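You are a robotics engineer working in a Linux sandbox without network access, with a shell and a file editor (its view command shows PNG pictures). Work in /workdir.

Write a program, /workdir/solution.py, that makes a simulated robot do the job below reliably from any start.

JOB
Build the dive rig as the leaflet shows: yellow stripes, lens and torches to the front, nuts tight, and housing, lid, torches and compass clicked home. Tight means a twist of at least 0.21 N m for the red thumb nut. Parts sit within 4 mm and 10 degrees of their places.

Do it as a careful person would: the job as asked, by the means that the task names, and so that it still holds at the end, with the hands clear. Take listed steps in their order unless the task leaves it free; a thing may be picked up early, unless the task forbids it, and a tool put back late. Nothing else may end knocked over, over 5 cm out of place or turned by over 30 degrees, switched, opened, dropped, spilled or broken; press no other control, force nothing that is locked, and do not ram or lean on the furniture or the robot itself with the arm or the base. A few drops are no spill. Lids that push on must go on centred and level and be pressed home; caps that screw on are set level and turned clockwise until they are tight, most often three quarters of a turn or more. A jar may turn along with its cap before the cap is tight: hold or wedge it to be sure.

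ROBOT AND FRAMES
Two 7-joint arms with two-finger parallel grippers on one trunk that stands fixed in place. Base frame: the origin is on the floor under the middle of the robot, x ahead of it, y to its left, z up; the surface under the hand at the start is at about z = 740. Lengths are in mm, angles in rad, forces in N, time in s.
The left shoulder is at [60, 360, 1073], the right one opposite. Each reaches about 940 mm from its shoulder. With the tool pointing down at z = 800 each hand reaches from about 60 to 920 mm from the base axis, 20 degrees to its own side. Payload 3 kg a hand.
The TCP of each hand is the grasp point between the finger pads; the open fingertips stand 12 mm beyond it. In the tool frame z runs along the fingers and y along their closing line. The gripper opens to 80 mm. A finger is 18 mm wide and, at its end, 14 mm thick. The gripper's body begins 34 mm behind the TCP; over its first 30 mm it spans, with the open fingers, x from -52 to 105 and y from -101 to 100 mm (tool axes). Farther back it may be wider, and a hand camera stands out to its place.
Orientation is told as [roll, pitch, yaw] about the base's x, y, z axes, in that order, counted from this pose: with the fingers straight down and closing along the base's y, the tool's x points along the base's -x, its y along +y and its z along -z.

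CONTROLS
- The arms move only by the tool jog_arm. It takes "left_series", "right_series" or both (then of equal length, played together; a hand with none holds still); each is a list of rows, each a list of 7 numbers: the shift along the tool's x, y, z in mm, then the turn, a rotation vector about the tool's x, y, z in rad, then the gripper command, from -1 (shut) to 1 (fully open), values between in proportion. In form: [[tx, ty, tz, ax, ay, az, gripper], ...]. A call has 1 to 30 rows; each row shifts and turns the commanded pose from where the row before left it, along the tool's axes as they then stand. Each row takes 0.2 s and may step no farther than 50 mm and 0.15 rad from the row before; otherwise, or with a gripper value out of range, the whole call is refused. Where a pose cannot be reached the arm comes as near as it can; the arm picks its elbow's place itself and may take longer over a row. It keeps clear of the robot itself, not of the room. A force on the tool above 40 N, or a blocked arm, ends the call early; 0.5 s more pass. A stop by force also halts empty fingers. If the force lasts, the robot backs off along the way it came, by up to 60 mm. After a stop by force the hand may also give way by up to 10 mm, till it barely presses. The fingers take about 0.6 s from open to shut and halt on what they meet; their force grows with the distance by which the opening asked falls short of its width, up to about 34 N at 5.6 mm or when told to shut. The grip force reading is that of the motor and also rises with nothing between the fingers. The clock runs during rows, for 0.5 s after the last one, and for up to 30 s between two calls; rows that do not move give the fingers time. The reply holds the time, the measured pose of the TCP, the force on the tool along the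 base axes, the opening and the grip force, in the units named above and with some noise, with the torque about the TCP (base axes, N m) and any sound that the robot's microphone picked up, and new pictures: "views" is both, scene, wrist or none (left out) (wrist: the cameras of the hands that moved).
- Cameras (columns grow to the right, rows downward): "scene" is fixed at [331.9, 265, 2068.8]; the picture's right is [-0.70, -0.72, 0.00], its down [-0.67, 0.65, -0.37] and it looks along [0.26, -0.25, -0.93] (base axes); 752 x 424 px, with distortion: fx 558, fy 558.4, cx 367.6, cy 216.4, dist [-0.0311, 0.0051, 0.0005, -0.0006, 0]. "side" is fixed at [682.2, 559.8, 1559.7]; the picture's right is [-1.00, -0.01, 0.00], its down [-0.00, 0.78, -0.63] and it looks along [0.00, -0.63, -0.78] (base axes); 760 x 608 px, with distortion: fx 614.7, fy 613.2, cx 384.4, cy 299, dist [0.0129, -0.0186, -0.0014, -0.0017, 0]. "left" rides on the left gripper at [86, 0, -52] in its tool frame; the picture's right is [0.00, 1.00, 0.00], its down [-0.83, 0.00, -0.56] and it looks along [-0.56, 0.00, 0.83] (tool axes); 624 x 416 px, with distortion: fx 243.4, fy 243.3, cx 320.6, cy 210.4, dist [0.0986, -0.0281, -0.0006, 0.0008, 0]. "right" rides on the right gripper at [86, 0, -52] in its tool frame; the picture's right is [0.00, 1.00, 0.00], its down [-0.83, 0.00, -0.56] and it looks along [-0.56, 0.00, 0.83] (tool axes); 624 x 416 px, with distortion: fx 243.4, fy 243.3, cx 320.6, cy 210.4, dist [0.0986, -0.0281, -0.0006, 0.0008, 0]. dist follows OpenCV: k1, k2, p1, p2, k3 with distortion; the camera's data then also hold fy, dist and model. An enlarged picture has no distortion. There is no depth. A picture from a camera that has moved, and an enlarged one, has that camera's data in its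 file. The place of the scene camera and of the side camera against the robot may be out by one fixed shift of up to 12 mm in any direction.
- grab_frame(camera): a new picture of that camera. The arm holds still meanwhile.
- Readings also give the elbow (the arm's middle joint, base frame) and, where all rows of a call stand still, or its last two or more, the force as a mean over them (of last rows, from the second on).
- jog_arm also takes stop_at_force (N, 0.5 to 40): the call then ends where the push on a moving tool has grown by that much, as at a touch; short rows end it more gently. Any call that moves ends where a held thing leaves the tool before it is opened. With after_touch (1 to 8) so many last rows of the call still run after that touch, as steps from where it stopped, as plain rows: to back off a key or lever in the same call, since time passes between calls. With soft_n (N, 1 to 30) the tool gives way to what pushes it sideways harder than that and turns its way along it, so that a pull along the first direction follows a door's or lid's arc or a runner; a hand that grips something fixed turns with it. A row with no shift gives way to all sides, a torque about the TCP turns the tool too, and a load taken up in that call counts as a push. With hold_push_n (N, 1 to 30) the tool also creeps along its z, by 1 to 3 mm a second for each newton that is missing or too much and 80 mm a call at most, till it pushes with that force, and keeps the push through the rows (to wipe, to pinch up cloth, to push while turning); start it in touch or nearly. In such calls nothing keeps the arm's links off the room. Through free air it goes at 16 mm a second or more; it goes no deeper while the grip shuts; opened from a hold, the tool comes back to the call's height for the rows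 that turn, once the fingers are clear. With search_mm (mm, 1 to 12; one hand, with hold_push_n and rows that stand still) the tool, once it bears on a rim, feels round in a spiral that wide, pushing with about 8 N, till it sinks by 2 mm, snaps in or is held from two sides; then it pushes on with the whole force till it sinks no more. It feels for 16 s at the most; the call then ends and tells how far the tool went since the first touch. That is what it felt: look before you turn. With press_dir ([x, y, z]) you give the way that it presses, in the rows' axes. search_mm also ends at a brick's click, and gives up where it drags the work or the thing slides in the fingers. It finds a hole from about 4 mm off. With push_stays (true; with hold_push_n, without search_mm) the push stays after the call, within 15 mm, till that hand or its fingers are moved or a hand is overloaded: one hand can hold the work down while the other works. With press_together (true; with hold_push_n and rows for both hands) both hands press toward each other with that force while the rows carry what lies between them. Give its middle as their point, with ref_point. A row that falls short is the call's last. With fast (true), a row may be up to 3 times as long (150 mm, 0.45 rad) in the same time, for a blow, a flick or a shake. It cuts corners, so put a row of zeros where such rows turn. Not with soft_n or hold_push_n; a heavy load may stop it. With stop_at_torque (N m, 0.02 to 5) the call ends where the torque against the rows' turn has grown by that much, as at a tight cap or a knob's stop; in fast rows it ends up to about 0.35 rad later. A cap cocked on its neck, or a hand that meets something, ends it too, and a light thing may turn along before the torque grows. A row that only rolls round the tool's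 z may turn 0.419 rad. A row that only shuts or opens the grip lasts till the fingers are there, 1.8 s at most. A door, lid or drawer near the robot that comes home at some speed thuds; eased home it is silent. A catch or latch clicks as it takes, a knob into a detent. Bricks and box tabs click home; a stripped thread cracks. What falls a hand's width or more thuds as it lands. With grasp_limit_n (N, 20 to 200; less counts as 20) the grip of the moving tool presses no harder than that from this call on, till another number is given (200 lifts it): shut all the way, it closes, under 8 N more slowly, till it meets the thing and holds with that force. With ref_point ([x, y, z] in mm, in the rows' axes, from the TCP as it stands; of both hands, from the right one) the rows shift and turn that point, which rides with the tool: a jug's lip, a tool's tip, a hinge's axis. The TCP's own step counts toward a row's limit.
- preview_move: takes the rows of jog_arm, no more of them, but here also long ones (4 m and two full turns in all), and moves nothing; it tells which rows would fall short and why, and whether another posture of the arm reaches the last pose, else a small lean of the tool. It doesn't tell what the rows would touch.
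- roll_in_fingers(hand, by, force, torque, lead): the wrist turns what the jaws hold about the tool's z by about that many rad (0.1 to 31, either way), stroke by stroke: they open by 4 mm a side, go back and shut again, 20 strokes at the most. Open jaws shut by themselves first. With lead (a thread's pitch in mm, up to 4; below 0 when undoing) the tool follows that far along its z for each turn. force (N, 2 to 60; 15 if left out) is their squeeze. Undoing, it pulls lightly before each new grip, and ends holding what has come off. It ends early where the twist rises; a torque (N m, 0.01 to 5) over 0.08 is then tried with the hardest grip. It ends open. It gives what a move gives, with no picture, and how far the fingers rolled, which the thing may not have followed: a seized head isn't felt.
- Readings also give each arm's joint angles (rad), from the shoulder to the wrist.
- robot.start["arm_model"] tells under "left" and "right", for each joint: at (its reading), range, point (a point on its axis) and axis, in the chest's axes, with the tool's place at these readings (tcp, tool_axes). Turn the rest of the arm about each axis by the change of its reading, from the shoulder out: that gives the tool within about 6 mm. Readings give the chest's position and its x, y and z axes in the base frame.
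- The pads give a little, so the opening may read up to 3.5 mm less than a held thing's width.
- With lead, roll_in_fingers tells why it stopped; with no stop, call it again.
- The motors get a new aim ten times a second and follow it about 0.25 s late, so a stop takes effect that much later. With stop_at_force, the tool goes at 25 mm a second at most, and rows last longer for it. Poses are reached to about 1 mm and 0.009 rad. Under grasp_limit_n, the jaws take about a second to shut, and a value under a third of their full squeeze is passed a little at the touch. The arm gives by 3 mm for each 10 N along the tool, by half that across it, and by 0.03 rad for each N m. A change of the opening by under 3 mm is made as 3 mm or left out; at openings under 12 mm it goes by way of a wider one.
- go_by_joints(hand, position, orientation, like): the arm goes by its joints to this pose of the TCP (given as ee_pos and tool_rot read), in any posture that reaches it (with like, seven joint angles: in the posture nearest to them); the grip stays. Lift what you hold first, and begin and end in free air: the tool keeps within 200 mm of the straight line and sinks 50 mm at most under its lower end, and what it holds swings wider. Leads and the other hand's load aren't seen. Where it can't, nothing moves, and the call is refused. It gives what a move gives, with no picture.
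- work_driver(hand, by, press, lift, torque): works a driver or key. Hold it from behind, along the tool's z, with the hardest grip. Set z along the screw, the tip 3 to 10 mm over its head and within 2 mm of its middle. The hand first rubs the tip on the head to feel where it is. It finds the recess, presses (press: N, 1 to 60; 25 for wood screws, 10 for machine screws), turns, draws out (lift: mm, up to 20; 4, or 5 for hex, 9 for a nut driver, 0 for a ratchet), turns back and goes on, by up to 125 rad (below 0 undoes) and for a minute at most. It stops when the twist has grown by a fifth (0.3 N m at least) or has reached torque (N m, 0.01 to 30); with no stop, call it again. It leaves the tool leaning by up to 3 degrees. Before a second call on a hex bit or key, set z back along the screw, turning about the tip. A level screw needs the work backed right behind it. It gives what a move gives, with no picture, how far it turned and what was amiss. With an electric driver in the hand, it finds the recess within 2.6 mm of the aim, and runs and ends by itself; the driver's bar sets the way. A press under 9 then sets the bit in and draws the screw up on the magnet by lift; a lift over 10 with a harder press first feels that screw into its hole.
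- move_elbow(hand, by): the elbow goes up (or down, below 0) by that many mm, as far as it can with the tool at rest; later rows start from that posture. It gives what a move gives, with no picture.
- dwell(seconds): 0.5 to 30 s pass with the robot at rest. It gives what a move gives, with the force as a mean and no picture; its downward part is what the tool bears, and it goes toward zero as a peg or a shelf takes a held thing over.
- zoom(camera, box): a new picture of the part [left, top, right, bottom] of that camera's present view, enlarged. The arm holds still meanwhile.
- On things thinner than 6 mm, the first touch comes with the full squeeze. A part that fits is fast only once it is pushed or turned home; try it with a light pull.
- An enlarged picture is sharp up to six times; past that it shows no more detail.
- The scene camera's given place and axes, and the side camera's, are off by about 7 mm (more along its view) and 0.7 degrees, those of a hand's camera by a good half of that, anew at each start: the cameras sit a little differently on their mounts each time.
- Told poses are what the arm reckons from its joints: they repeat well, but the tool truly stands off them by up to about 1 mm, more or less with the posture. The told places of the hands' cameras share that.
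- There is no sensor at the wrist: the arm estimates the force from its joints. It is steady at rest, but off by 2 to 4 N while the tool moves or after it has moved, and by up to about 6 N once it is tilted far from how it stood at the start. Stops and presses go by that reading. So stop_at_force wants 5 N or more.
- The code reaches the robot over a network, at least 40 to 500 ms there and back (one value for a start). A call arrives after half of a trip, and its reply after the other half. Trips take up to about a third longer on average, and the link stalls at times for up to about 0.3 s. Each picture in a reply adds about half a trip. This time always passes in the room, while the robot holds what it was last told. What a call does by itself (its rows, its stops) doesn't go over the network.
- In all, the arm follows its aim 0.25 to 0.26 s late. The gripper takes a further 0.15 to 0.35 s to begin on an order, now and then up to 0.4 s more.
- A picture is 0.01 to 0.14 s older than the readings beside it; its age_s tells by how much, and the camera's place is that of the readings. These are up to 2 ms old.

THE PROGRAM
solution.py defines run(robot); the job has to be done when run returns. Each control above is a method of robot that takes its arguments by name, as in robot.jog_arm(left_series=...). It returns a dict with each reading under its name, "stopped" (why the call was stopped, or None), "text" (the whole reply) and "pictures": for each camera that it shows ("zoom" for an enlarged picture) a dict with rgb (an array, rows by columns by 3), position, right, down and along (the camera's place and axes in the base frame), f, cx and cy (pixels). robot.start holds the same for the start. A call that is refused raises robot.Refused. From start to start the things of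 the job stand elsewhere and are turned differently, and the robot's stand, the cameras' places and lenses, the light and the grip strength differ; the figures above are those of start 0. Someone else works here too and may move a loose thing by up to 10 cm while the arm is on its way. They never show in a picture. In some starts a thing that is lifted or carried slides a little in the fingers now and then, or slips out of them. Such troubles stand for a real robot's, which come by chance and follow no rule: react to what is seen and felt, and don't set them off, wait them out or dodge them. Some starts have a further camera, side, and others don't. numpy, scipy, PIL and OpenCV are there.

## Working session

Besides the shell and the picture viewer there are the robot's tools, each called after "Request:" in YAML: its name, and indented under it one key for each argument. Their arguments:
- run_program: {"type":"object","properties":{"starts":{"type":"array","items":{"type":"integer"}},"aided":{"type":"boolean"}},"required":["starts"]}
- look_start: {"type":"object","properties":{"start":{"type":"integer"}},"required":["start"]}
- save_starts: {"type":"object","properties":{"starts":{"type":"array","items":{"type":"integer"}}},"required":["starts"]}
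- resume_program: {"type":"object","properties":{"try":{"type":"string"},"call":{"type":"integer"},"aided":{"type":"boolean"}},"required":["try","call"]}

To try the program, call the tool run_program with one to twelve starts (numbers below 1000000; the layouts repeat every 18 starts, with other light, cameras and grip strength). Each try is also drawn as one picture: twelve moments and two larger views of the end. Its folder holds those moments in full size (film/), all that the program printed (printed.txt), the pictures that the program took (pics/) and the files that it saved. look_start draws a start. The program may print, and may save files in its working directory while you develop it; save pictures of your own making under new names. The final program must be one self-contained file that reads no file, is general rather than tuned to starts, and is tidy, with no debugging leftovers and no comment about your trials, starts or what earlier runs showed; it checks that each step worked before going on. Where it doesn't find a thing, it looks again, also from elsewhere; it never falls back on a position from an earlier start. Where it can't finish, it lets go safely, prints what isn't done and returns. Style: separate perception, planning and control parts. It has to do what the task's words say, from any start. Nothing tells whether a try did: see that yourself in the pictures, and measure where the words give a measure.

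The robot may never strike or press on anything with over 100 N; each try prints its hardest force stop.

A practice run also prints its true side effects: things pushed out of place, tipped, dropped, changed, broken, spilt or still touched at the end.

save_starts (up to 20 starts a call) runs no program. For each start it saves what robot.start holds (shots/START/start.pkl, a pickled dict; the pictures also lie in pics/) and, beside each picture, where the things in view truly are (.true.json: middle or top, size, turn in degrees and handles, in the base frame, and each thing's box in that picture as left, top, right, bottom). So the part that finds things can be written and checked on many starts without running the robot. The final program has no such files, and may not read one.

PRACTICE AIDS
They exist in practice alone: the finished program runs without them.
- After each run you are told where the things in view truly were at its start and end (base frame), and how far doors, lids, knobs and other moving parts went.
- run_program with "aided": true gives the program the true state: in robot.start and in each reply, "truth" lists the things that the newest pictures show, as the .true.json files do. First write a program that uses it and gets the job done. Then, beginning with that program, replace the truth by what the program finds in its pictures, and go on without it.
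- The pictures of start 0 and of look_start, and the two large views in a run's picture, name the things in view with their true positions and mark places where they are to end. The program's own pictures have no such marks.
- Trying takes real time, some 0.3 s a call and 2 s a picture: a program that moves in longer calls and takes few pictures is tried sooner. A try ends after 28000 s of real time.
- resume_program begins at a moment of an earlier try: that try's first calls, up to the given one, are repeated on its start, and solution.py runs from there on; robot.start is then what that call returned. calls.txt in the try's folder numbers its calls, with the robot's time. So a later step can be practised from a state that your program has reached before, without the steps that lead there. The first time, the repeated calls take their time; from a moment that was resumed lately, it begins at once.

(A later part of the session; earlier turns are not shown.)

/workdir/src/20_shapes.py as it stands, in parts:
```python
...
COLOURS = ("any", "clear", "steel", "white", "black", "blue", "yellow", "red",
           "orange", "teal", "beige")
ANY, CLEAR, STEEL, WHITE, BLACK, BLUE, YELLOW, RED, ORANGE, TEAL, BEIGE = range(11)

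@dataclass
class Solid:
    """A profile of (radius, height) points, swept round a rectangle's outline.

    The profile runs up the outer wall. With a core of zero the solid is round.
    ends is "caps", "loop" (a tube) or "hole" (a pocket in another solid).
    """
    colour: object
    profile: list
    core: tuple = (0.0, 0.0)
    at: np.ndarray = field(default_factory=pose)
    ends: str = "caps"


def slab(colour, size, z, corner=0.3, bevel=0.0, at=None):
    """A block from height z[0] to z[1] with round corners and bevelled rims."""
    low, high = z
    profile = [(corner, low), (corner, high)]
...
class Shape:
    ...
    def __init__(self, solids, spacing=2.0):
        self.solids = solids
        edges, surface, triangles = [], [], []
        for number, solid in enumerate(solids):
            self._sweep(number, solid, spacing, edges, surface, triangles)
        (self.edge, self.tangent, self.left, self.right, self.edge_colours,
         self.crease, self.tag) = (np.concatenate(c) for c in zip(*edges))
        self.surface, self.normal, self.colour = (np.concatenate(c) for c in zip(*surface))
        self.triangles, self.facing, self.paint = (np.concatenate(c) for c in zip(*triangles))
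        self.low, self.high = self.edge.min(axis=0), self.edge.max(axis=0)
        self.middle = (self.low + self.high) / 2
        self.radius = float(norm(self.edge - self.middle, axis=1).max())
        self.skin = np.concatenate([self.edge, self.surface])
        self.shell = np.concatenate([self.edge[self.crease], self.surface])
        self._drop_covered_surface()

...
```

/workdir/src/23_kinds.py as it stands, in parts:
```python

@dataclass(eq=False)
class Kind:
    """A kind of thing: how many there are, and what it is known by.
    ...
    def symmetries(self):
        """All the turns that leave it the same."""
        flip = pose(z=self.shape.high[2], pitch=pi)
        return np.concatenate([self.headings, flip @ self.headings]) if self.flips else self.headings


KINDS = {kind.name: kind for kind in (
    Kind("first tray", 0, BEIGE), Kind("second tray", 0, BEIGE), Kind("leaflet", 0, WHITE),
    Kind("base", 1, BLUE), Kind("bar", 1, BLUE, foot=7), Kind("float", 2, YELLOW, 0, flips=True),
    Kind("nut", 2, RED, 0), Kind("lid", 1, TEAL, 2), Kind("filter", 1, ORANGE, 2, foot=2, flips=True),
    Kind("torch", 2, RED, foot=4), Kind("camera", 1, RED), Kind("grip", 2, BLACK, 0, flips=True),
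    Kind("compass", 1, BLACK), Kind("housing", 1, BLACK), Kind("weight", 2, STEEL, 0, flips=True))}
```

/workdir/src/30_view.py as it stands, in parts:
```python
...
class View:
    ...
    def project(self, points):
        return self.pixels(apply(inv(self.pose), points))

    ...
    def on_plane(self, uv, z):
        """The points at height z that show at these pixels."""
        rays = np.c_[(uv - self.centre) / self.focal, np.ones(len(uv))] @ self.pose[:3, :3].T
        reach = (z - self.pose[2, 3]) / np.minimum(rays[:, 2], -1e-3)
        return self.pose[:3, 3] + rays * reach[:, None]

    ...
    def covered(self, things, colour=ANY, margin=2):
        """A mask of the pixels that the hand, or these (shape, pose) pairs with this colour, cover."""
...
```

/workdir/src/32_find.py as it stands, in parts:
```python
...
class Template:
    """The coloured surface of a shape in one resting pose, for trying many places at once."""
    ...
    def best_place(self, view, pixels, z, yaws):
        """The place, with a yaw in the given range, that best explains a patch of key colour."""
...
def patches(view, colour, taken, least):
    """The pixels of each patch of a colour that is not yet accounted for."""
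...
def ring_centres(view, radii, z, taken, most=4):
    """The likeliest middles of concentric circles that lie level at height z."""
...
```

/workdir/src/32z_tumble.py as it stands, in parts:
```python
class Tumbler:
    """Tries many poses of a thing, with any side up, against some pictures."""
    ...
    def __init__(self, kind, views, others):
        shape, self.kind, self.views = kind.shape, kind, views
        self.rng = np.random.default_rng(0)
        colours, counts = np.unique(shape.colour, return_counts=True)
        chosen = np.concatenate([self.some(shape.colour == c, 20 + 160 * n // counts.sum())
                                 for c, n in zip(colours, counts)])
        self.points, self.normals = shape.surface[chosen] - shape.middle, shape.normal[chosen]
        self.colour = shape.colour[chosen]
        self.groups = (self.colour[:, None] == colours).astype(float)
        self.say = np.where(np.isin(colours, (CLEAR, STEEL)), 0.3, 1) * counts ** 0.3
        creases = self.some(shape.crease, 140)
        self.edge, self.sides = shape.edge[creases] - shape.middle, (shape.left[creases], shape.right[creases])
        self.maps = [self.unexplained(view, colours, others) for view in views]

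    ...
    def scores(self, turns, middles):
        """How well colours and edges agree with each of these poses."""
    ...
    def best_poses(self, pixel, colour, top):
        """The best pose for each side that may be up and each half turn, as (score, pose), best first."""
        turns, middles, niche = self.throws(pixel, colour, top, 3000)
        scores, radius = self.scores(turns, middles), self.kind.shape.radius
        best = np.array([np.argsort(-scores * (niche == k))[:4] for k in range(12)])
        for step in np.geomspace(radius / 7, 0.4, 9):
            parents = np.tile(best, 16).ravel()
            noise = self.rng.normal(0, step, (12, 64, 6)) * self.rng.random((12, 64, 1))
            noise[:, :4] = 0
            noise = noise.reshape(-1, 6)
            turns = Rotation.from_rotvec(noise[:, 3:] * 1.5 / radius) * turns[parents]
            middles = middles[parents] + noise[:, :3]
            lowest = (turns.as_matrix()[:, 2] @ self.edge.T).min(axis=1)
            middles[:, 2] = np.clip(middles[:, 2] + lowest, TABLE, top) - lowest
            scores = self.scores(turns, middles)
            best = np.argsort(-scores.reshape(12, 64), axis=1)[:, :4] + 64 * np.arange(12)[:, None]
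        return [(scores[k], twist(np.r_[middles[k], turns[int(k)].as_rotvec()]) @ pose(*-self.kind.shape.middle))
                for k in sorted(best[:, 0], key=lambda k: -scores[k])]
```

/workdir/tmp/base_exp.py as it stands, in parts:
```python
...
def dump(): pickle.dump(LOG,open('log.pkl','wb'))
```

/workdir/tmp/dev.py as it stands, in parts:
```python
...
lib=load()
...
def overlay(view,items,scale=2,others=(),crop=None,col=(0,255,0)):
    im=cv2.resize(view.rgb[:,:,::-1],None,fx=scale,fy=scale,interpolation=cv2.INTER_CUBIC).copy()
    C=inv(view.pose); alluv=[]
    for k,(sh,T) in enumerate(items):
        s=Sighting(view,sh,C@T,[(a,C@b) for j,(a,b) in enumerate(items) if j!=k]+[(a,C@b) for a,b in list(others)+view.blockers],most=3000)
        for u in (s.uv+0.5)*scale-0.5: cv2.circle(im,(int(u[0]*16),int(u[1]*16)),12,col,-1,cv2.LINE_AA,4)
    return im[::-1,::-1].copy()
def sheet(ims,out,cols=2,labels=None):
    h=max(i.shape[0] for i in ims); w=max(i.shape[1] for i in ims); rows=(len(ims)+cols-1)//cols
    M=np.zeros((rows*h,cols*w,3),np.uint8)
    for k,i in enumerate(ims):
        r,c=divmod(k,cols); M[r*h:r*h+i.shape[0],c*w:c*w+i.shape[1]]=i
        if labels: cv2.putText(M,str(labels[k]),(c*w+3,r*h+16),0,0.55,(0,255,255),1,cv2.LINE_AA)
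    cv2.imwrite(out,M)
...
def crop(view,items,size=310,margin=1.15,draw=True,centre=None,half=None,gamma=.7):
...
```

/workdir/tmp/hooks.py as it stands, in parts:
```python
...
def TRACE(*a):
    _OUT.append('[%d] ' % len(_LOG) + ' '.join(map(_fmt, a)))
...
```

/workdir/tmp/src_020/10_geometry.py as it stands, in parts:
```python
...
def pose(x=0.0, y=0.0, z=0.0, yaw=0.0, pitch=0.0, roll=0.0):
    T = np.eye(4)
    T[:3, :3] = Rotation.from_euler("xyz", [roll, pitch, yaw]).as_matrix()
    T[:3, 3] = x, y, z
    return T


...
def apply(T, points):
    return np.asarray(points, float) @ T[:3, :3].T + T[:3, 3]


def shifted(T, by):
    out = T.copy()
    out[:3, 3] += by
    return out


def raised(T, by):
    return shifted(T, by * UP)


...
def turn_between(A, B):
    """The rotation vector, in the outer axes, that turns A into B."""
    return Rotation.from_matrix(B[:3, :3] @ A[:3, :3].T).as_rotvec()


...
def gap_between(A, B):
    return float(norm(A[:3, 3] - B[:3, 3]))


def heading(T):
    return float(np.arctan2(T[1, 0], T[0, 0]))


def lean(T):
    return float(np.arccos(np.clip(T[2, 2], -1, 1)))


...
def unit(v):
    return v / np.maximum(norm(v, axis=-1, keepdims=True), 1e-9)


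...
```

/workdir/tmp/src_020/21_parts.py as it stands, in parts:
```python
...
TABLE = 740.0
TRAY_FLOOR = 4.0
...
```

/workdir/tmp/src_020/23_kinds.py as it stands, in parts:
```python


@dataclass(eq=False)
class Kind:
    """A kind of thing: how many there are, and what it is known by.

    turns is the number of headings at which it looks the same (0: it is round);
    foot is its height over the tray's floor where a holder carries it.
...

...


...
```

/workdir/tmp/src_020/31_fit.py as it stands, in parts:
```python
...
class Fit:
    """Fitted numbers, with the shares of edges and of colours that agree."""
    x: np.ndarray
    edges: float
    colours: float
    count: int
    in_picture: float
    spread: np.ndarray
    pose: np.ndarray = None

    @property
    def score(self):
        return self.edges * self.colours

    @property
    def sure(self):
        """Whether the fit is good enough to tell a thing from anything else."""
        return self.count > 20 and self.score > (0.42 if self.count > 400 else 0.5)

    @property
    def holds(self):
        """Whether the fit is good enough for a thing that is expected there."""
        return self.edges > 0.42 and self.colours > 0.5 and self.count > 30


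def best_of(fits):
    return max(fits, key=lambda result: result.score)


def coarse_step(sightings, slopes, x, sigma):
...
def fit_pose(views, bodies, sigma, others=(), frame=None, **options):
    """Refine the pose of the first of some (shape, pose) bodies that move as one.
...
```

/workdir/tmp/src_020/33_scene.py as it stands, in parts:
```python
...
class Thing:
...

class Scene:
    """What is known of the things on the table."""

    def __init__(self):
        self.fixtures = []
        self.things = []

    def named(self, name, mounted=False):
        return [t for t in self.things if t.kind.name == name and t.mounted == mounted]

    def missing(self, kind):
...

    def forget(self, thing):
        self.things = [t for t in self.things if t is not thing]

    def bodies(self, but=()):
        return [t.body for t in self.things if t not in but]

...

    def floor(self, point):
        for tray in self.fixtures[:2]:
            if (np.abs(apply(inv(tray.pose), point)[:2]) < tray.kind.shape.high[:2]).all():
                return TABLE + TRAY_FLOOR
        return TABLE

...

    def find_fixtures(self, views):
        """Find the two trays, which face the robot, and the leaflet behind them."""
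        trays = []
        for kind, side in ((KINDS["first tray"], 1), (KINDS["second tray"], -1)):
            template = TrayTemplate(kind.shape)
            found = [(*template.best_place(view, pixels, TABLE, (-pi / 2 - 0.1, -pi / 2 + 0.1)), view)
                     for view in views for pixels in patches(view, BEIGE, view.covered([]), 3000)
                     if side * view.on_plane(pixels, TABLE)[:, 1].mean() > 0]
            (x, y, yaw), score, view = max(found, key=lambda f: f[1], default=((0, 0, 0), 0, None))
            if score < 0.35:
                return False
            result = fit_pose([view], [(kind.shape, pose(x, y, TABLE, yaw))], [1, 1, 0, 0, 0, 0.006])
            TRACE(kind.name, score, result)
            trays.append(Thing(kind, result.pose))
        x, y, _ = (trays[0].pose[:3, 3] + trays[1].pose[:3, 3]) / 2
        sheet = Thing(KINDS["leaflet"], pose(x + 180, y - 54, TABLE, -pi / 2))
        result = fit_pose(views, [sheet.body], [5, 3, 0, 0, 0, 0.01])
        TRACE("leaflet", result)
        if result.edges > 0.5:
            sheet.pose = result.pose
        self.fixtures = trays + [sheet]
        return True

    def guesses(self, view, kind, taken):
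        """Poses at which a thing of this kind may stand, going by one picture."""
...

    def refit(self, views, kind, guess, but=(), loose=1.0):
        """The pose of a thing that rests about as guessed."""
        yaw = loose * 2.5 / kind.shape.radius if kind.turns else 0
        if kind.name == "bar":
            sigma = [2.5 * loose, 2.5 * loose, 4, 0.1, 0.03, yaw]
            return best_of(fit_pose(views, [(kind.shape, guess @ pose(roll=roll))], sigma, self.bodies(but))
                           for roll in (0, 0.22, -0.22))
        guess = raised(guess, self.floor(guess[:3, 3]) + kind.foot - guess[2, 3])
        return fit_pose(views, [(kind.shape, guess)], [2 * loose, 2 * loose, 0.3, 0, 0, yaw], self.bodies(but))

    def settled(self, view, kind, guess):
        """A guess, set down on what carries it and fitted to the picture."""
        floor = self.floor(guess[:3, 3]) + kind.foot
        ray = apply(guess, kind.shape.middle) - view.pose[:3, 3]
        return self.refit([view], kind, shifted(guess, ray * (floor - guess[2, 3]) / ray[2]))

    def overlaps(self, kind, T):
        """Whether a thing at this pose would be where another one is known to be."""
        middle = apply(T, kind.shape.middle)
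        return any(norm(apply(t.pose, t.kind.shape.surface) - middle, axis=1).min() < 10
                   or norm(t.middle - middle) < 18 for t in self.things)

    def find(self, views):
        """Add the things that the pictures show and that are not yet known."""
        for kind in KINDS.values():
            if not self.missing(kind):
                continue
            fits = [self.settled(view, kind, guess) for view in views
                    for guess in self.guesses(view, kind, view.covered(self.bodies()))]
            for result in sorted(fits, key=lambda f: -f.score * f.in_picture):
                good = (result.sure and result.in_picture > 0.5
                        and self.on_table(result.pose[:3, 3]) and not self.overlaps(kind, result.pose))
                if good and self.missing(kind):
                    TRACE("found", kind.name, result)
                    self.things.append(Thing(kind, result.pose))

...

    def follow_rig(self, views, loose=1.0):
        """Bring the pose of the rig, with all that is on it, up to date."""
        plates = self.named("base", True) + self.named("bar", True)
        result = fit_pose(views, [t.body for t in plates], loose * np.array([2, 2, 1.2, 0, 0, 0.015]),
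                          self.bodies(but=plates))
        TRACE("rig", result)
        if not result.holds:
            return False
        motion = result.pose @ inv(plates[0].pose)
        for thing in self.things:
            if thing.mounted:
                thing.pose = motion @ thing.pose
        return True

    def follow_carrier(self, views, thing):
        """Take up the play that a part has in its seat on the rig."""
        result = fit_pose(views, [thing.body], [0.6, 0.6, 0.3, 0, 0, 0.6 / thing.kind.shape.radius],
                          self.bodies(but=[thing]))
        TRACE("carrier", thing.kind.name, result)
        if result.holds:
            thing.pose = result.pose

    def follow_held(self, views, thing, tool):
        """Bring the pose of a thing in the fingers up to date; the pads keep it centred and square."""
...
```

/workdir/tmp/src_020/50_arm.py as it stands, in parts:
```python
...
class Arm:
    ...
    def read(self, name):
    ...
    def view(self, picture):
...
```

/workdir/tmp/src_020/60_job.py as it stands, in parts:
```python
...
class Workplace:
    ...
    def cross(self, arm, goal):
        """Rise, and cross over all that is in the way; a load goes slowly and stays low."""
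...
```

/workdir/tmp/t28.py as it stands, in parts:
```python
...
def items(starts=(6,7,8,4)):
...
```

View /workdir/tmp/m1.png

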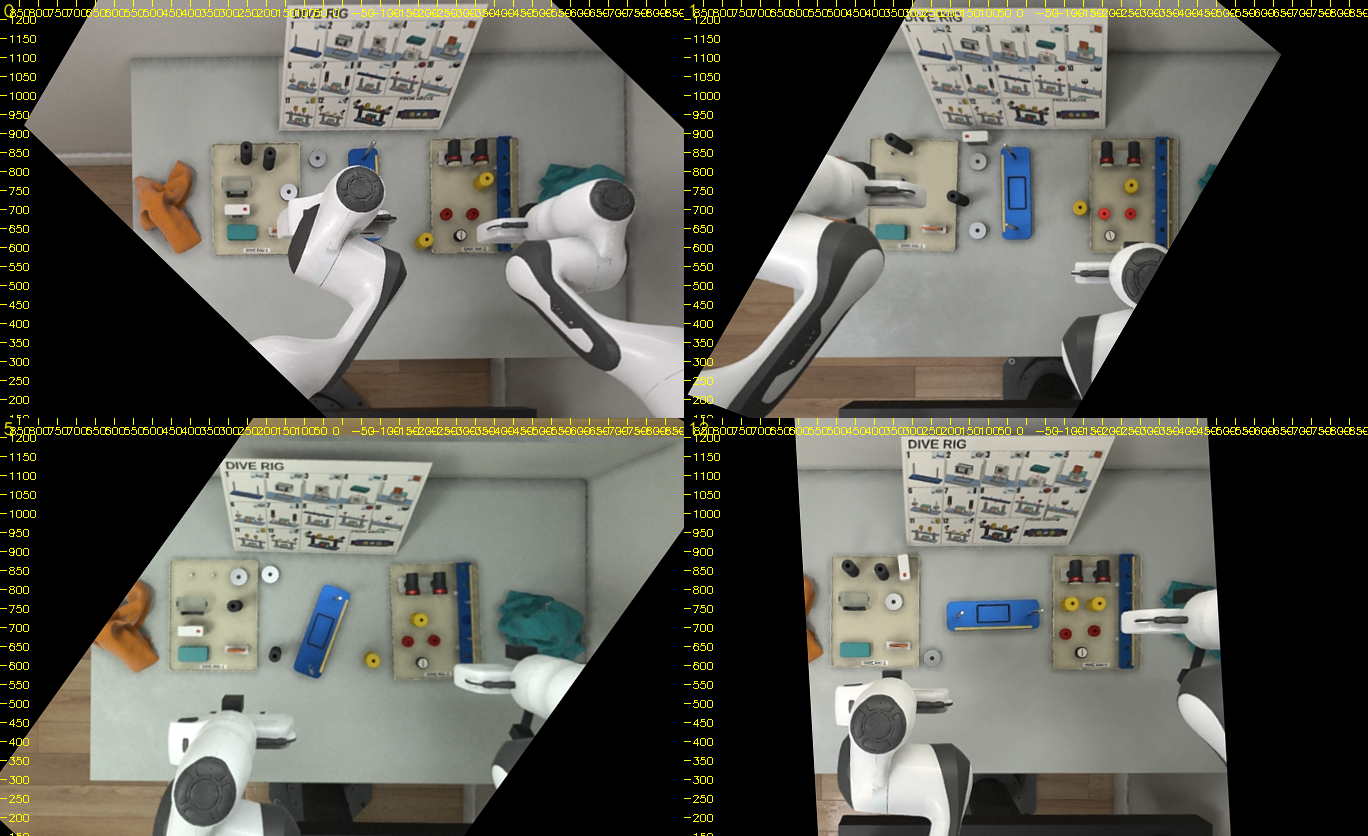

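```bash
cd /workdir; cat > tmp/ed.py <<'E'
def sub(f,a,b):
    f='/workdir/src/'+f; s=open(f).read(); assert s.count(a)==1,(f,s.count(a),a); open(f,'w').write(s.replace(a,b))
def between(f,a,b,new):
    """replace from a up to (not including) b; b=None: to the end"""
    f='/workdir/src/'+f; s=open(f).read(); assert s.count(a)==1,(f,s.count(a),a); i=s.index(a); j=len(s) if b is None else s.index(b,i+1); open(f,'w').write(s[:i]+new+s[j:])
E
cd tmp; python - <<'E'
from ed import *
sub('20_shapes.py','''        self.skin = np.concatenate''','''        self.levers = np.array([norm(np.delete(self.edge - self.middle, k, 1), axis=1).max() for k in range(3)])
        self.skin = np.concatenate''')
sub('23_kinds.py','''        return np.concatenate([self.headings, flip @ self.headings]) if self.flips else self.headings
''','''        return np.concatenate([self.headings, flip @ self.headings]) if self.flips else self.headings

    def is_at(self, T, goal, gap, angle):
        """Whether a thing at pose T is within this gap and angle of a goal."""
        return any(gap_between(T @ S, goal) < gap
                   and (norm(turn_between(T @ S, goal)) if self.turns else lean(inv(goal) @ T @ S)) < angle
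                   for S in self.symmetries)
''')
f='32z_tumble.py'
sub(f,'''            turns = Rotation.from_rotvec(noise[:, 3:] * 1.5 / radius) * turns[parents]
''','''            turns = turns[parents] * Rotation.from_rotvec(noise[:, 3:] * 1.5 / shape.levers)
''')
sub(f,"scores, radius = self.scores(turns, middles), self.kind.shape.radius","scores, shape = self.scores(turns, middles), self.kind.shape")
sub(f,"for step in np.geomspace(radius / 7, 0.4, 9):","for step in np.geomspace(shape.radius / 7, 0.4, 9 + int(shape.radius / 10)):")
sub(f,"@ pose(*-self.kind.shape.middle))","@ pose(*-shape.middle))")
sub('31_fit.py','''    @property
    def sure(self):''','''    @property
    def evidence(self):
        """Of two fits that agree equally well, this favours the one that explains more."""
        return (self.score - 0.4) * self.count

    @property
    def sure(self):''')
f='33_scene.py'
between(f,'class Scene:','    def named(','''@dataclass
class Suspect:
    """Something unaccounted for that shows a colour round a pixel and rests lower than top."""
    view: View
    pixel: np.ndarray
    colour: int
    top: float
    middle: np.ndarray = None


class Scene:
    """What is known of the things on the table, and where the lost ones were last."""

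    def __init__(self):
        self.fixtures, self.things, self.lost = [], [], []

''')
between(f,'    def forget(','    def bodies(','''    def lose(self, thing):
        if thing in self.things:
            self.things.remove(thing)
            self.lost.append(thing)

''')
between(f,'    def floor(','    def find_fixtures','''    @property
    def table(self):
        """The least and the greatest x and y of the table top. A wall stands along the least y."""
        middle = (self.fixtures[0].pose[:2, 3] + self.fixtures[1].pose[:2, 3]) / 2
        return middle + [-425, -685], middle + [370, 615]

    def floor(self, point):
        for tray in self.fixtures[:2]:
            if (np.abs(apply(inv(tray.pose), point)[:2]) < tray.kind.shape.high[:2]).all():
                return TABLE + TRAY_FLOOR
        return TABLE

    def on_table(self, point):
        """Whether a point is on the table in front of the leaflet."""
        sheet, (low, high) = self.fixtures[2], self.table
        x, y, _ = apply(inv(sheet.pose), point)
        return y < (-8 if abs(x) < sheet.kind.shape.high[0] else 120) and all(low - 20 < point[:2]) and point[1] < high[1]

''')
between(f,'    def refit(','    def overlaps(','''    def refit(self, views, kind, guess, but=(), loose=1.0):
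        """The pose of a thing that rests about as guessed."""
        yaw = loose * 2.5 / kind.shape.radius if kind.turns or lean(guess) > 0.1 else 0
        if kind.name == "bar":
            sigma = [2.5 * loose, 2.5 * loose, 4, 0.1, 0.03, yaw]
            return best_of(fit_pose(views, [(kind.shape, guess @ pose(roll=roll))], sigma, self.bodies(but))
                           for roll in (0, 0.22, -0.22))
        return fit_pose(views, [(kind.shape, guess)], [2 * loose, 2 * loose, 0.3, 0, 0, yaw], self.bodies(but),
                        frame=pose(*apply(guess, kind.shape.middle)))

    def settled(self, view, kind, guess):
        """A guess, set down on what carries it and fitted to the picture."""
        ray = apply(guess, kind.shape.middle) - view.pose[:3, 3]
        for _ in range(2):
            guess = shifted(guess, ray * (self.floor(guess[:3, 3]) + kind.foot - guess[2, 3]) / ray[2])
        return self.refit([view], kind, guess)

''')
between(f,'    def find(self, views):','    def follow_rig(','''    def find(self, views, kinds):
        """Add the things of these kinds that the pictures show standing upright."""
        for kind in kinds:
            if not self.missing(kind):
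                continue
            fits = [self.settled(view, kind, guess) for view in views
                    for guess in self.guesses(view, kind, view.covered(self.bodies()))]
            for result in sorted(fits, key=lambda f: -f.score * f.in_picture):
                good = (result.sure and result.in_picture > 0.5
                        and self.on_table(result.pose[:3, 3]) and not self.overlaps(kind, result.pose))
                if good and self.missing(kind):
                    TRACE("found", kind.name, result)
                    self.things.append(Thing(kind, result.pose))

    def top_along(self, view, pixel):
        """The greatest height at which a thing seen at this pixel can rest on what is known."""
        eye = view.pose[:3, 3]
        ray = unit(view.on_plane(pixel[None], TABLE)[0] - eye)
        points = np.concatenate([[[0, 0, TABLE]]] + [apply(T, shape.shell) for shape, T in self.bodies()])
        return points[norm(np.cross(points - eye, ray), axis=1) < 25, 2].max(initial=TABLE + 15) + 3

    def marks(self, view, kind):
        """Pixels, each with a colour of this kind of thing, that no known thing accounts for."""
        if kind.key == STEEL:
            for z in TABLE + np.array([13.5, 26, 45, 66]):
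                for centre in ring_centres(view, (22.5, 5.7), z, view.covered([t.body for t in self.things if t.kind is kind])):
                    yield view.project(centre), STEEL
            return
        for colour in {kind.key, BLACK} & set(kind.shape.colour) if kind.key != BLUE else [BLUE]:
            for pixels in patches(view, colour, view.covered(self.bodies(), colour, 3), 25):
                spots = view.on_plane(pixels, TABLE + 20)
                if kind.shape.radius / 15 < norm(spots - spots.mean(axis=0), axis=1).max() < 2 * kind.shape.radius + 25:
                    yield pixels.mean(axis=0), colour

    def suspects(self, view, kind):
        """What in a picture could be a thing of this kind with any side up, likeliest first."""
        tumbler, found = Tumbler(kind, [view], self.bodies()), []
        for pixel, colour in self.marks(view, kind):
            suspect = Suspect(view, pixel, colour, self.top_along(view, pixel))
            if self.on_table(view.on_plane(pixel[None], TABLE + 15)[0]):
                result = self.best_lie(tumbler, suspect, 0.5)
                TRACE("suspect", kind.name, COLOURS[colour], view.on_plane(pixel[None], TABLE + 15)[0].round(), result)
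                if result and result.score > 0.35:
                    suspect.middle = apply(result.pose, kind.shape.middle)
                    found.append((result.evidence, suspect))
        return [suspect for _, suspect in sorted(found, key=lambda pair: -pair[0])]

    def best_lie(self, tumbler, suspect, least):
        """The best fit of a thing to a suspect, with any side up, or None."""
        shape = tumbler.kind.shape
        sigma = np.r_[[max(1.5, shape.radius / 50)] * 3, 2 / shape.levers * [1, 1, tumbler.kind.turns > 0]]
        fits = [fit_pose(tumbler.views, [(shape, T)], sigma, self.bodies())
                for score, T in tumbler.best_poses(suspect.pixel, suspect.colour, suspect.top)[:6] if score > least]
        fits = [f for f in fits if apply(f.pose, shape.edge)[:, 2].min() > TABLE - 6]
        return max(fits, key=lambda result: result.evidence, default=None)

    def find_fallen(self, views, kind, suspect):
        """Add a thing if these further pictures of a suspect show one. Tells whether they do."""
        result = self.best_lie(Tumbler(kind, [suspect.view] + views, self.bodies()), suspect, 0.5)
        TRACE("fallen", kind.name, result)
        if not result or not result.sure:
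            return False
        T = result.pose
        if kind.flips and T[2, 2] < 0:
            T = T @ kind.symmetries[-1]
        if not kind.turns:
            T = T @ pose(yaw=np.arctan2(T[2, 1], T[2, 0]))
        lowest = min(apply(T, kind.shape.edge), key=lambda point: point[2])
        gap = lowest[2] - self.floor(lowest)
        thing = Thing(kind, raised(T, -gap) if -3 < gap < 1.5 else T)
        if any(t.kind is kind and norm(t.middle - thing.middle) < 10 for t in self.things):
            return False
        self.things.append(thing)
        return True

    def confirm(self, views, thing):
        """Bring a loose thing's pose up to date, or note its loss. Tells whether it was seen."""
        result = self.refit(views, thing.kind, thing.pose, but=[thing])
        if result.score < 0.5:
            result = best_of([result, self.refit(views, thing.kind, thing.pose, but=[thing], loose=3.0)])
        TRACE("confirm", thing.kind.name, result)
        if result.sure or result.holds and gap_between(result.pose, thing.pose) < 2.5:
            thing.pose = result.pose
            return True
        if result.count > 60 and result.in_picture > 0.6:
            self.lose(thing)
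        return False

    def confirm_round(self, views, thing):
        """Confirm a thing and what is next to it. Tells whether the thing was seen."""
        near = [t for t in self.things if t is not thing and not t.mounted and norm(t.middle - thing.middle) < 140]
        for tray in self.fixtures[:2]:
            if norm(tray.middle - thing.middle) < 200:
                result = fit_pose(views, [tray.body], [1, 1, 0, 0, 0, 0.006], self.bodies())
                TRACE("confirm tray", result)
                tray.pose = result.pose if result.holds else tray.pose
        seen = self.confirm(views, thing)
        for other in near:
            self.confirm(views, other)
        self.find(views, {t.kind for t in near + [thing] if t not in self.things and lean(t.pose) < 0.01})
        return seen

    def move_rig(self, motion):
        for thing in self.things:
            if thing.mounted:
                thing.pose = motion @ thing.pose

    def find_rig(self, view):
        """Find the rig after it has been moved. Tells whether that worked."""
        plate = (self.named("bar", True) or self.named("base", True))[0]
        template, z, yaw = Template(plate.kind.shape, pose(), BLUE), plate.pose[2, 3], heading(plate.pose)
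        loose = view.covered([t.body for t in self.things if not t.mounted])
        places = [template.best_place(view, pixels, z, (yaw - 0.8, yaw + 0.8)) for pixels in patches(view, BLUE, loose, 300)]
        for (x, y, yaw), _ in sorted(places, key=lambda pair: -pair[1])[:3]:
            motion = pose(x, y, z, yaw) @ inv(plate.pose)
            self.move_rig(motion)
            if self.follow_rig([view], 3):
                return True
            self.move_rig(inv(motion))
        return False

''')
sub(f,'''        if not result.holds:
            return False
        motion = result.pose @ inv(plates[0].pose)
        for thing in self.things:
            if thing.mounted:
                thing.pose = motion @ thing.pose
        return True
''','''        if result.holds:
            self.move_rig(result.pose @ inv(plates[0].pose))
        return result.holds
''')
E
cat > t29.py <<'E'
from t28 import *
out=[]
def TR(*a): out.append(a)
lib.TRACE=TR
ims=[];labs=[];res={}
for tag,d,sc,R in items():
    if sys.argv[1:] and d['name'] not in sys.argv[1:]: continue
    kind=KINDS[d['name']]; wide=R.view(*d['wide']); vs=[R.view(*v) for v in d['views']]
    t0=time.time(); del out[:]; S=sc.suspects(wide,kind); t1=time.time()
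    txt=' '.join('%s%s@%.0f'%(a[2][0],'-' if not a[4] else '%.2f'%a[4].score,norm(a[3][:2]-d['spot'][:2])) for a in out)
    near=[s for s in S if norm(s.middle-d['spot'])<(25 if kind.name not in('compass','bar') else 90)]
    ok=bool(near) and sc.find_fallen(vs,kind,near[0])
    t=sc.things[-1]
    print(tag,kind.name,'%.0fs'%(t1-t0),txt,'| rank',S.index(near[0]) if near else None,'of',len(S),ok,'%.2f'%out[-1][2].score if near and out[-1][2] else '',(t.middle-d['spot']).round() if ok else '')
    if ok: ims.append(crop(vs[0],[t.body],156)); labs.append(tag); res[tag]=(kind.name,t.pose)
sheet(ims,'m1.png',9,labs)
if not sys.argv[1:]: pickle.dump(res,open('fallen.pkl','wb'))
E
sed -i 's/^@dataclass\nclass Suspect/X/' ../src/33_scene.py; python - <<'E'
from ed import *
sub('33_scene.py','@dataclass\nclass Suspect','@dataclass(eq=False)\nclass Suspect')
E
python t29.py
```

```text
6.0 camera 7s b0.08@281 b0.86@16 b0.08@292 b0.15@322 b0.40@130 b0.42@237 b0.28@138 b0.29@311 b0.46@375 b0.54@430 b0.42@492 r0.89@18 | rank 0 of 7 True 0.78 [-0. -0.  0.]
6.1 lid 1s t0.83@3 | rank 0 of 1 True 0.82 [-0. -0.  0.]
6.2 housing 10s b0.31@103 b-@226 b0.37@40 b0.69@3 b0.27@168 b0.10@147 b0.61@78 b0.22@170 b0.36@203 b0.12@142 b0.15@249 b0.05@226 b0.14@251 b0.19@552 b0.28@358 b0.15@587 b0.44@445 b0.48@396 b0.00@493 | rank 0 of 6 True 0.76 [ 0. -0. -0.]
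6.3 filter 2s o0.92@4 o0.32@406 o0.33@431 o0.32@428 | rank 0 of 1 True 0.89 [0. 0. 0.]
6.4 grip 6s b-@249 b-@132 b-@250 b0.08@130 b-@151 b-@196 b0.83@2 b0.45@54 b-@309 b-@352 b-@239 b-@385 b0.33@440 b0.29@361 b0.09@335 b0.29@669 | rank 0 of 2 True 0.70 [-0.  0. -1.]
6.5 weight 8s s0.83@4 s0.40@504 s0.58@358 s0.24@423 s0.85@4 s0.56@358 s0.29@423 s0.45@505 s0.86@3 s0.54@358 s0.34@423 s0.45@505 s0.78@3 s0.55@355 s0.28@423 s0.87@466 | rank 0 of 12 True 0.70 [1. 0. 0.]
6.6 grip 5s b0.08@372 b0.11@334 b0.10@306 b-@195 b0.15@186 b0.85@245 b0.46@213 b-@105 b0.88@1 b-@115 b-@155 b-@120 b-@138 b-@263 | rank 0 of 3 True 0.81 [0. 0. 1.]
6.7 weight 7s s0.91@1 s0.28@381 s0.47@119 s0.71@235 s0.90@2 s0.26@381 s0.42@118 s0.73@235 s0.91@1 s0.24@117 s0.27@299 s0.32@319 s0.92@0 s0.55@233 s0.48@119 s0.24@319 | rank 0 of 10 True 0.81 [ 0. -0.  0.]
6.8 compass 4s b0.06@258 b0.66@75 b0.15@70 b0.12@123 b-@242 b-@249 b-@292 b0.08@268 b0.31@294 b0.15@336 b0.02@331 b0.07@347 | rank 0 of 1 True 0.80 [-17.  77.  -0.]
6.9 nut 0s r0.61@2 | rank 0 of 1 True 0.63 [-1. -0. -0.]
6.10 float 0s  | rank None of 0 False  
6.11 torch 7s b-@166 b-@65 b-@234 b0.06@247 b0.23@142 b0.45@13 b0.25@257 b-@138 b0.38@37 b0.09@220 b-@306 b-@325 b-@273 b-@297 b0.11@414 r-@170 r0.46@30 | rank 0 of 3 True 0.62 [-1. -2. -0.]
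6.12 float 0s y0.72@2 | rank 0 of 1 True 0.76 [-0. -2.  1.]
6.13 torch 8s b0.25@50 b-@284 b-@90 b-@195 b0.14@252 b0.21@133 b-@264 b-@321 b0.48@184 b-@233 b0.29@293 b0.19@501 b-@460 b-@541 b0.11@526 b-@542 r-@216 r-@268 r0.48@214 | rank None of 2 False  
6.14 bar 1s b0.71@26 | rank 0 of 1 True 0.63 [-1. -1. -0.]
7.0 camera 9s b0.17@320 b-@427 b0.10@393 b0.40@26 b0.77@3 b0.33@147 b0.10@237 b0.49@130 b0.13@158 b0.31@241 b0.46@167 b0.44@244 b0.29@360 b0.36@386 b0.21@394 b0.41@352 b0.39@456 b0.27@498 | rank 0 of 8 True 0.76 [-1. -1.  0.]
7.1 lid 1s t0.81@4 | rank 0 of 1 True 0.86 [-1. -0.  0.]
7.2 housing 9s b0.12@130 b0.32@174 b-@162 b0.39@357 b0.33@430 b0.41@469 b-@223 b0.76@311 b0.23@544 b0.66@457 b0.43@482 b0.24@519 b0.38@542 b0.36@607 b0.39@598 b0.01@729 | rank None of 8 False  
7.3 filter 1s o-@257 o0.86@1 o-@429 | rank 0 of 1 True 0.72 [-0.  0.  0.]
7.4 grip 7s b0.22@146 b0.02@166 b-@302 b-@232 b-@266 b0.85@4 b0.27@71 b0.41@344 b-@140 b-@282 b-@369 b-@141 b-@181 b-@382 b0.04@412 b-@236 b-@262 b0.09@341 b0.60@429 | rank 0 of 3 True 0.84 [-1. -1.  1.]
7.5 weight 9s s0.80@3 s0.30@380 s0.31@322 s0.31@332 s0.80@4 s0.21@381 s0.23@322 s0.30@331 s0.80@3 s0.23@381 s0.24@332 s0.24@323 s0.80@2 s0.23@381 s0.37@331 s0.26@277 | rank 0 of 5 True 0.66 [ 0. -1.  0.]
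7.6 grip 8s b-@329 b-@307 b0.12@377 b-@326 b-@296 b0.12@158 b0.07@122 b0.15@187 b0.93@208 b0.83@3 b-@100 b-@123 b-@84 b-@155 b-@187 b0.06@212 b0.36@502 b-@305 b0.07@518 b0.15@339 | rank 1 of 3 True 0.80 [-0. -0.  1.]
7.7 nut 0s r0.82@3 | rank 0 of 1 True 0.75 [-1.  0.  0.]
7.8 float 1s y0.79@2 | rank 0 of 1 True 0.84 [-1.  0.  0.]
7.9 torch 6s b0.45@6 b0.24@376 b-@149 b-@170 b-@146 b0.24@264 b0.17@347 b-@500 b-@506 b0.21@612 r0.47@16 r-@322 | rank 0 of 2 True 0.62 [-1.  0. -0.]
7.10 bar 2s b0.47@100 b0.13@103 | rank 0 of 1 True 0.44 [-14. -18. -16.]
8.0 camera 7s b0.90@19 b0.21@251 b0.13@361 b0.34@330 b0.30@347 b0.41@296 b0.17@191 b0.21@330 b0.37@378 b0.21@355 b0.33@554 r0.92@21 | rank 0 of 4 True 0.87 [1. 0. 0.]
8.1 lid 1s t0.76@1 | rank 0 of 1 True 0.86 [1. 0. 0.]
8.2 filter 1s o-@306 o-@308 o0.93@1 o0.52@339 | rank 0 of 2 True 0.84 [ 1. -0.  0.]
8.3 grip 4s b-@108 b0.85@5 b0.52@193 b-@233 b-@172 b-@171 b-@300 b-@593 b-@411 b0.54@698 | rank 0 of 3 True 0.84 [ 1. -0.  0.]
8.4 weight 4s s0.56@149 s0.77@2 s0.79@2 s0.49@148 s0.76@3 s0.59@147 s0.79@1 s0.24@268 | rank 0 of 7 True 0.78 [ 1. -0.  0.]
8.5 grip 5s b0.82@4 b0.25@361 b0.93@277 b-@80 b-@214 b-@128 b0.05@208 b0.05@233 b-@507 b-@324 b0.06@442 b-@497 b0.07@467 | rank 1 of 2 True 0.78 [ 0. -1.  1.]
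8.6 compass 2s b0.07@258 b0.76@24 b0.07@142 b0.11@429 b0.14@287 b-@290 | rank 0 of 1 True 0.75 [-23.  -2.  -0.]
8.7 nut 0s r0.85@2 | rank 0 of 1 True 0.67 [-1.  0.  0.]
8.8 float 0s y0.78@0 | rank 0 of 1 True 0.79 [-0. -0.  1.]
8.9 torch 9s b0.23@129 b0.46@8 b-@276 b-@88 b-@198 b-@323 b-@172 b-@273 b-@272 b-@303 b-@362 b-@326 b-@343 b-@370 b0.06@663 b-@443 b-@405 b0.23@527 b-@478 r-@147 | rank 0 of 1 True 0.68 [-1. -1.  0.]
8.10 nut 1s r-@128 r0.78@2 r0.85@244 | rank 1 of 2 True 0.57 [-1. -1.  0.]
8.11 float 1s y0.85@1 y0.67@204 | rank 0 of 2 True 0.85 [-1. -1.  1.]
8.12 torch 9s b-@213 b-@265 b-@350 b-@92 b0.43@34 b0.58@12 b-@285 b-@99 b-@163 b0.04@385 b-@284 b-@472 b-@504 b-@363 b-@346 r0.21@181 r-@283 r-@282 r0.05@52 r0.59@20 | rank 0 of 3 True 0.63 [-1.  0.  0.]
8.13 bar 1s b0.66@3 | rank 0 of 1 True 0.64 [-1. -0.  1.]
4.0 camera 7s b0.45@2 b0.46@15 b0.11@338 b0.51@34 b0.03@244 b0.08@323 b0.39@191 b0.36@280 b0.25@200 b0.46@224 b0.46@439 b0.39@504 | rank None of 8 False  
4.1 lid 1s t0.88@4 | rank None of 1 False  
```

```bash
cd /workdir/tmp; cat > t30.py <<'E'
from t28 import *
for tag,d,sc,R in items((7,)):
    if tag!='7.10': continue
    kind=KINDS['bar']; wide=R.view(*d['wide']); vs=[R.view(*v) for v in d['views']]
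    S=sc.suspects(wide,kind)[0]; print(S.top)
    tb=Tumbler(kind,[wide]+vs,sc.bodies()); shape=kind.shape
    P=tb.best_poses(S.pixel,S.colour,S.top)
    sigma = np.r_[[max(1.5, shape.radius / 50)] * 3, 2 / shape.levers]
    F=[]
    for s,T in P[:7]:
        f=fit_pose(tb.views,[(shape,T)],sigma,sc.bodies()); F.append(f); print('%.2f'%s,(apply(T,shape.middle)-d['spot']).round(),'%.2f'%lean(T),'e%.2f c%.2f'%(f.edges,f.colours),f.count,(apply(f.pose,shape.middle)-d['spot']).round(),'%.2f'%lean(f.pose))
    b=max(F,key=lambda f:f.evidence)
    sheet([overlay(v,[(shape,b.pose)],1,sc.bodies()) for v in vs[:2]],'m1.png',2)
E
python t30.py
```

```text
758.0
0.56 [-11. -15. -17.] 2.72 e0.56 c0.78 1824 [-14. -18. -18.] 2.66
0.52 [-23. -30.   8.] 0.60 e0.57 c0.55 2321 [-27. -24.  -2.] 0.15
0.46 [-31. -36.  -0.] 0.57 e0.53 c0.50 2374 [-37. -33.  -2.] 0.17
0.40 [-39.   3.  -1.] 1.41 e0.33 c0.59 1503 [-38.   3.   0.] 1.46
0.40 [-72. -69. -15.] 2.70 e0.47 c0.75 1758 [-74. -72. -21.] 2.69
0.36 [-45. -38. -16.] 3.05 e0.51 c0.61 1679 [-46. -38. -29.] 3.11
0.35 [-53. -46. 113.] 1.49 e0.22 c0.45 1637 [-57. -46. 113.] 1.48
```

View /workdir/tmp/m1.png

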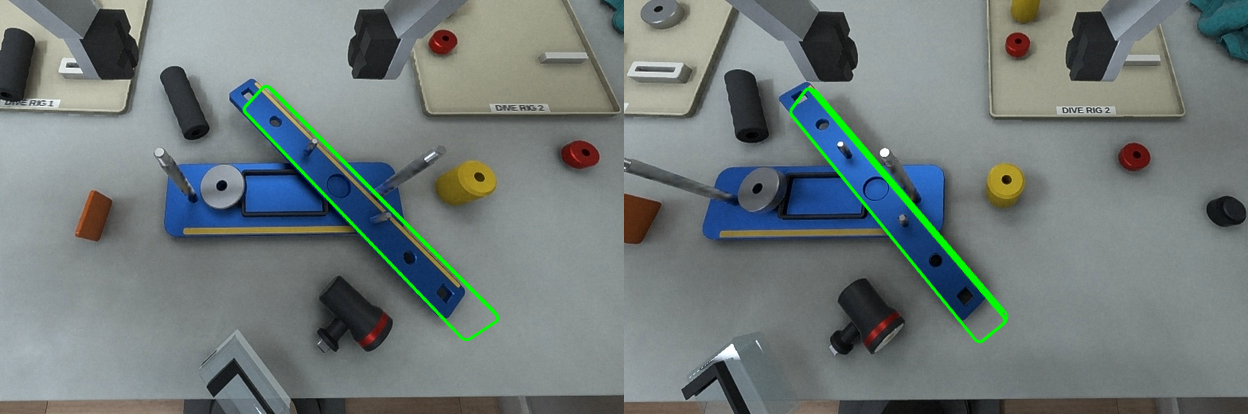

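```bash
cd /workdir/tmp; python - <<'E'
from ed import *
f='32z_tumble.py'
sub(f,"        self.rng = np.random.default_rng(0)\n","        self.rng, self.centre = np.random.default_rng(0), shape.surface.mean(axis=0)\n")
sub(f,"shape.surface[chosen] - shape.middle","shape.surface[chosen] - self.centre")
sub(f,"shape.edge[creases] - shape.middle","shape.edge[creases] - self.centre")
sub(f,"@ pose(*-shape.middle))","@ pose(*-self.centre))")
sub(f,"noise = self.rng.normal(0, step, (12, 64, 6)) * self.rng.random((12, 64, 1))","noise = self.rng.normal(0, step, (12, 64, 6)) * self.rng.random((12, 64, 6)) ** 2")
sub(f,"middles = middles[parents] + noise[:, :3]","middles = middles[parents] + turns.apply(noise[:, :3])")
sub(f,"np.geomspace(shape.radius / 7, 0.4, 9 + int(shape.radius / 10))","np.geomspace(shape.radius / 3, 1.0, 8 + int(shape.radius / 8))")
sub(f,"noise[:, 3:] * 1.5 / shape.levers","noise[:, 3:] / shape.levers")
E
python t30.py; sed -i 's/near=\[s for s in S if norm(s.middle-d\[.spot.\])</near=[s for s in S if norm(np.cross(d["spot"]-wide.pose[:3,3],unit(s.middle-wide.pose[:3,3])))</' t29.py; python t29.py | sed 's/ [0-9]*s .*|/ /' | paste - - - | column -t -s$'\t' | cut -c1-200
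```

```text
758.0
0.71 [-2. -1.  0.] 0.11 e0.78 c0.77 2430 [-1. -0.  0.] 0.12
0.70 [-3. -2. -0.] 0.11 e0.78 c0.77 2436 [-1. -0.  0.] 0.12
0.63 [ 15.   9. -17.] 2.71 e0.54 c0.76 1804 [ 16.  11. -24.] 2.71
0.62 [ 16.  21. -19.] 3.08 e0.67 c0.83 1448 [ 13.  17. -25.] 3.03
0.62 [ 12.   6. -11.] 2.70 e0.57 c0.79 1832 [  9.   4. -21.] 2.69
0.58 [21. 19.  4.] 0.13 e0.55 c0.49 2420 [21. 20.  3.] 0.11
0.50 [ 11.  16. -18.] 3.07 e0.59 c0.64 1641 [ 13.  16. -25.] 3.05bash: column: command not found
```

```bash
cd /workdir/tmp; python t29.py | sed 's/ [0-9]*s .*|/ /; s/rank //; s/True//; s/  */ /g' | paste -d'|' - - - - 
```

```text
6.0 camera 0 of 6 0.77 [-0. -0. 0.]|6.1 lid 0 of 1 0.82 [-0. -0. 0.]|6.2 housing 0 of 6 0.76 [ 0. -0. -0.]|6.3 filter 0 of 3 0.89 [0. 0. 0.]
6.4 grip 0 of 2 0.71 [-0. 0. -1.]|6.5 weight 0 of 12 0.70 [0. 0. 0.]|6.6 grip 0 of 3 0.81 [0. 0. 1.]|6.7 weight 0 of 12 0.81 [ 0. -0. 0.]
6.8 compass 0 of 1 0.80 [-17. 77. -0.]|6.9 nut 0 of 1 0.64 [-1. -0. -0.]|6.10 float None of 0 False |6.11 torch 0 of 3 0.62 [-1. -2. -0.]
6.12 float 0 of 1 0.76 [-0. -2. 1.]|6.13 torch None of 2 False |6.14 bar 0 of 1 0.63 [-1. -1. -0.]|7.0 camera 0 of 8 0.76 [-1. -1. 0.]
7.1 lid 0 of 1 0.86 [-1. -0. 0.]|7.2 housing None of 5 False |7.3 filter 0 of 1 0.72 [-0. 0. 0.]|7.4 grip 0 of 5 0.84 [-1. -1. 1.]
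7.5 weight 0 of 7 0.65 [ 0. -1. 0.]|7.6 grip 0 of 3 0.80 [-0. -0. 1.]|7.7 nut 0 of 1 0.75 [-1. 0. 0.]|7.8 float 0 of 1 0.84 [-1. 0. 0.]
7.9 torch 0 of 2 0.62 [-1. 0. -0.]|7.10 bar 0 of 2 0.60 [-1. -0. 0.]|8.0 camera 0 of 4 0.86 [1. 0. 0.]|8.1 lid 0 of 1 0.86 [1. 0. 1.]
8.2 filter 0 of 2 0.85 [ 1. -0. 0.]|8.3 grip 0 of 3 0.84 [ 1. -0. 0.]|8.4 weight 0 of 7 0.77 [ 1. -0. 0.]|8.5 grip 1 of 4 0.78 [ 0. -1. 1.]
8.6 compass 0 of 1 0.74 [-23. -2. -0.]|8.7 nut 0 of 1 0.68 [-1. -0. 0.]|8.8 float 0 of 1 0.79 [-0. -0. 1.]|8.9 torch 0 of 1 0.68 [-1. -1. 0.]
8.10 nut 1 of 2 0.57 [-1. -1. -0.]|8.11 float 0 of 2 0.85 [-1. -0. 1.]|8.12 torch 0 of 3 0.63 [-1. 0. 0.]|8.13 bar 0 of 1 0.63 [-1. -0. 1.]
4.0 camera 3 of 7 0.74 [-1. -0. 0.]|4.1 lid 0 of 1 0.68 [-1. 0. 0.]||
```

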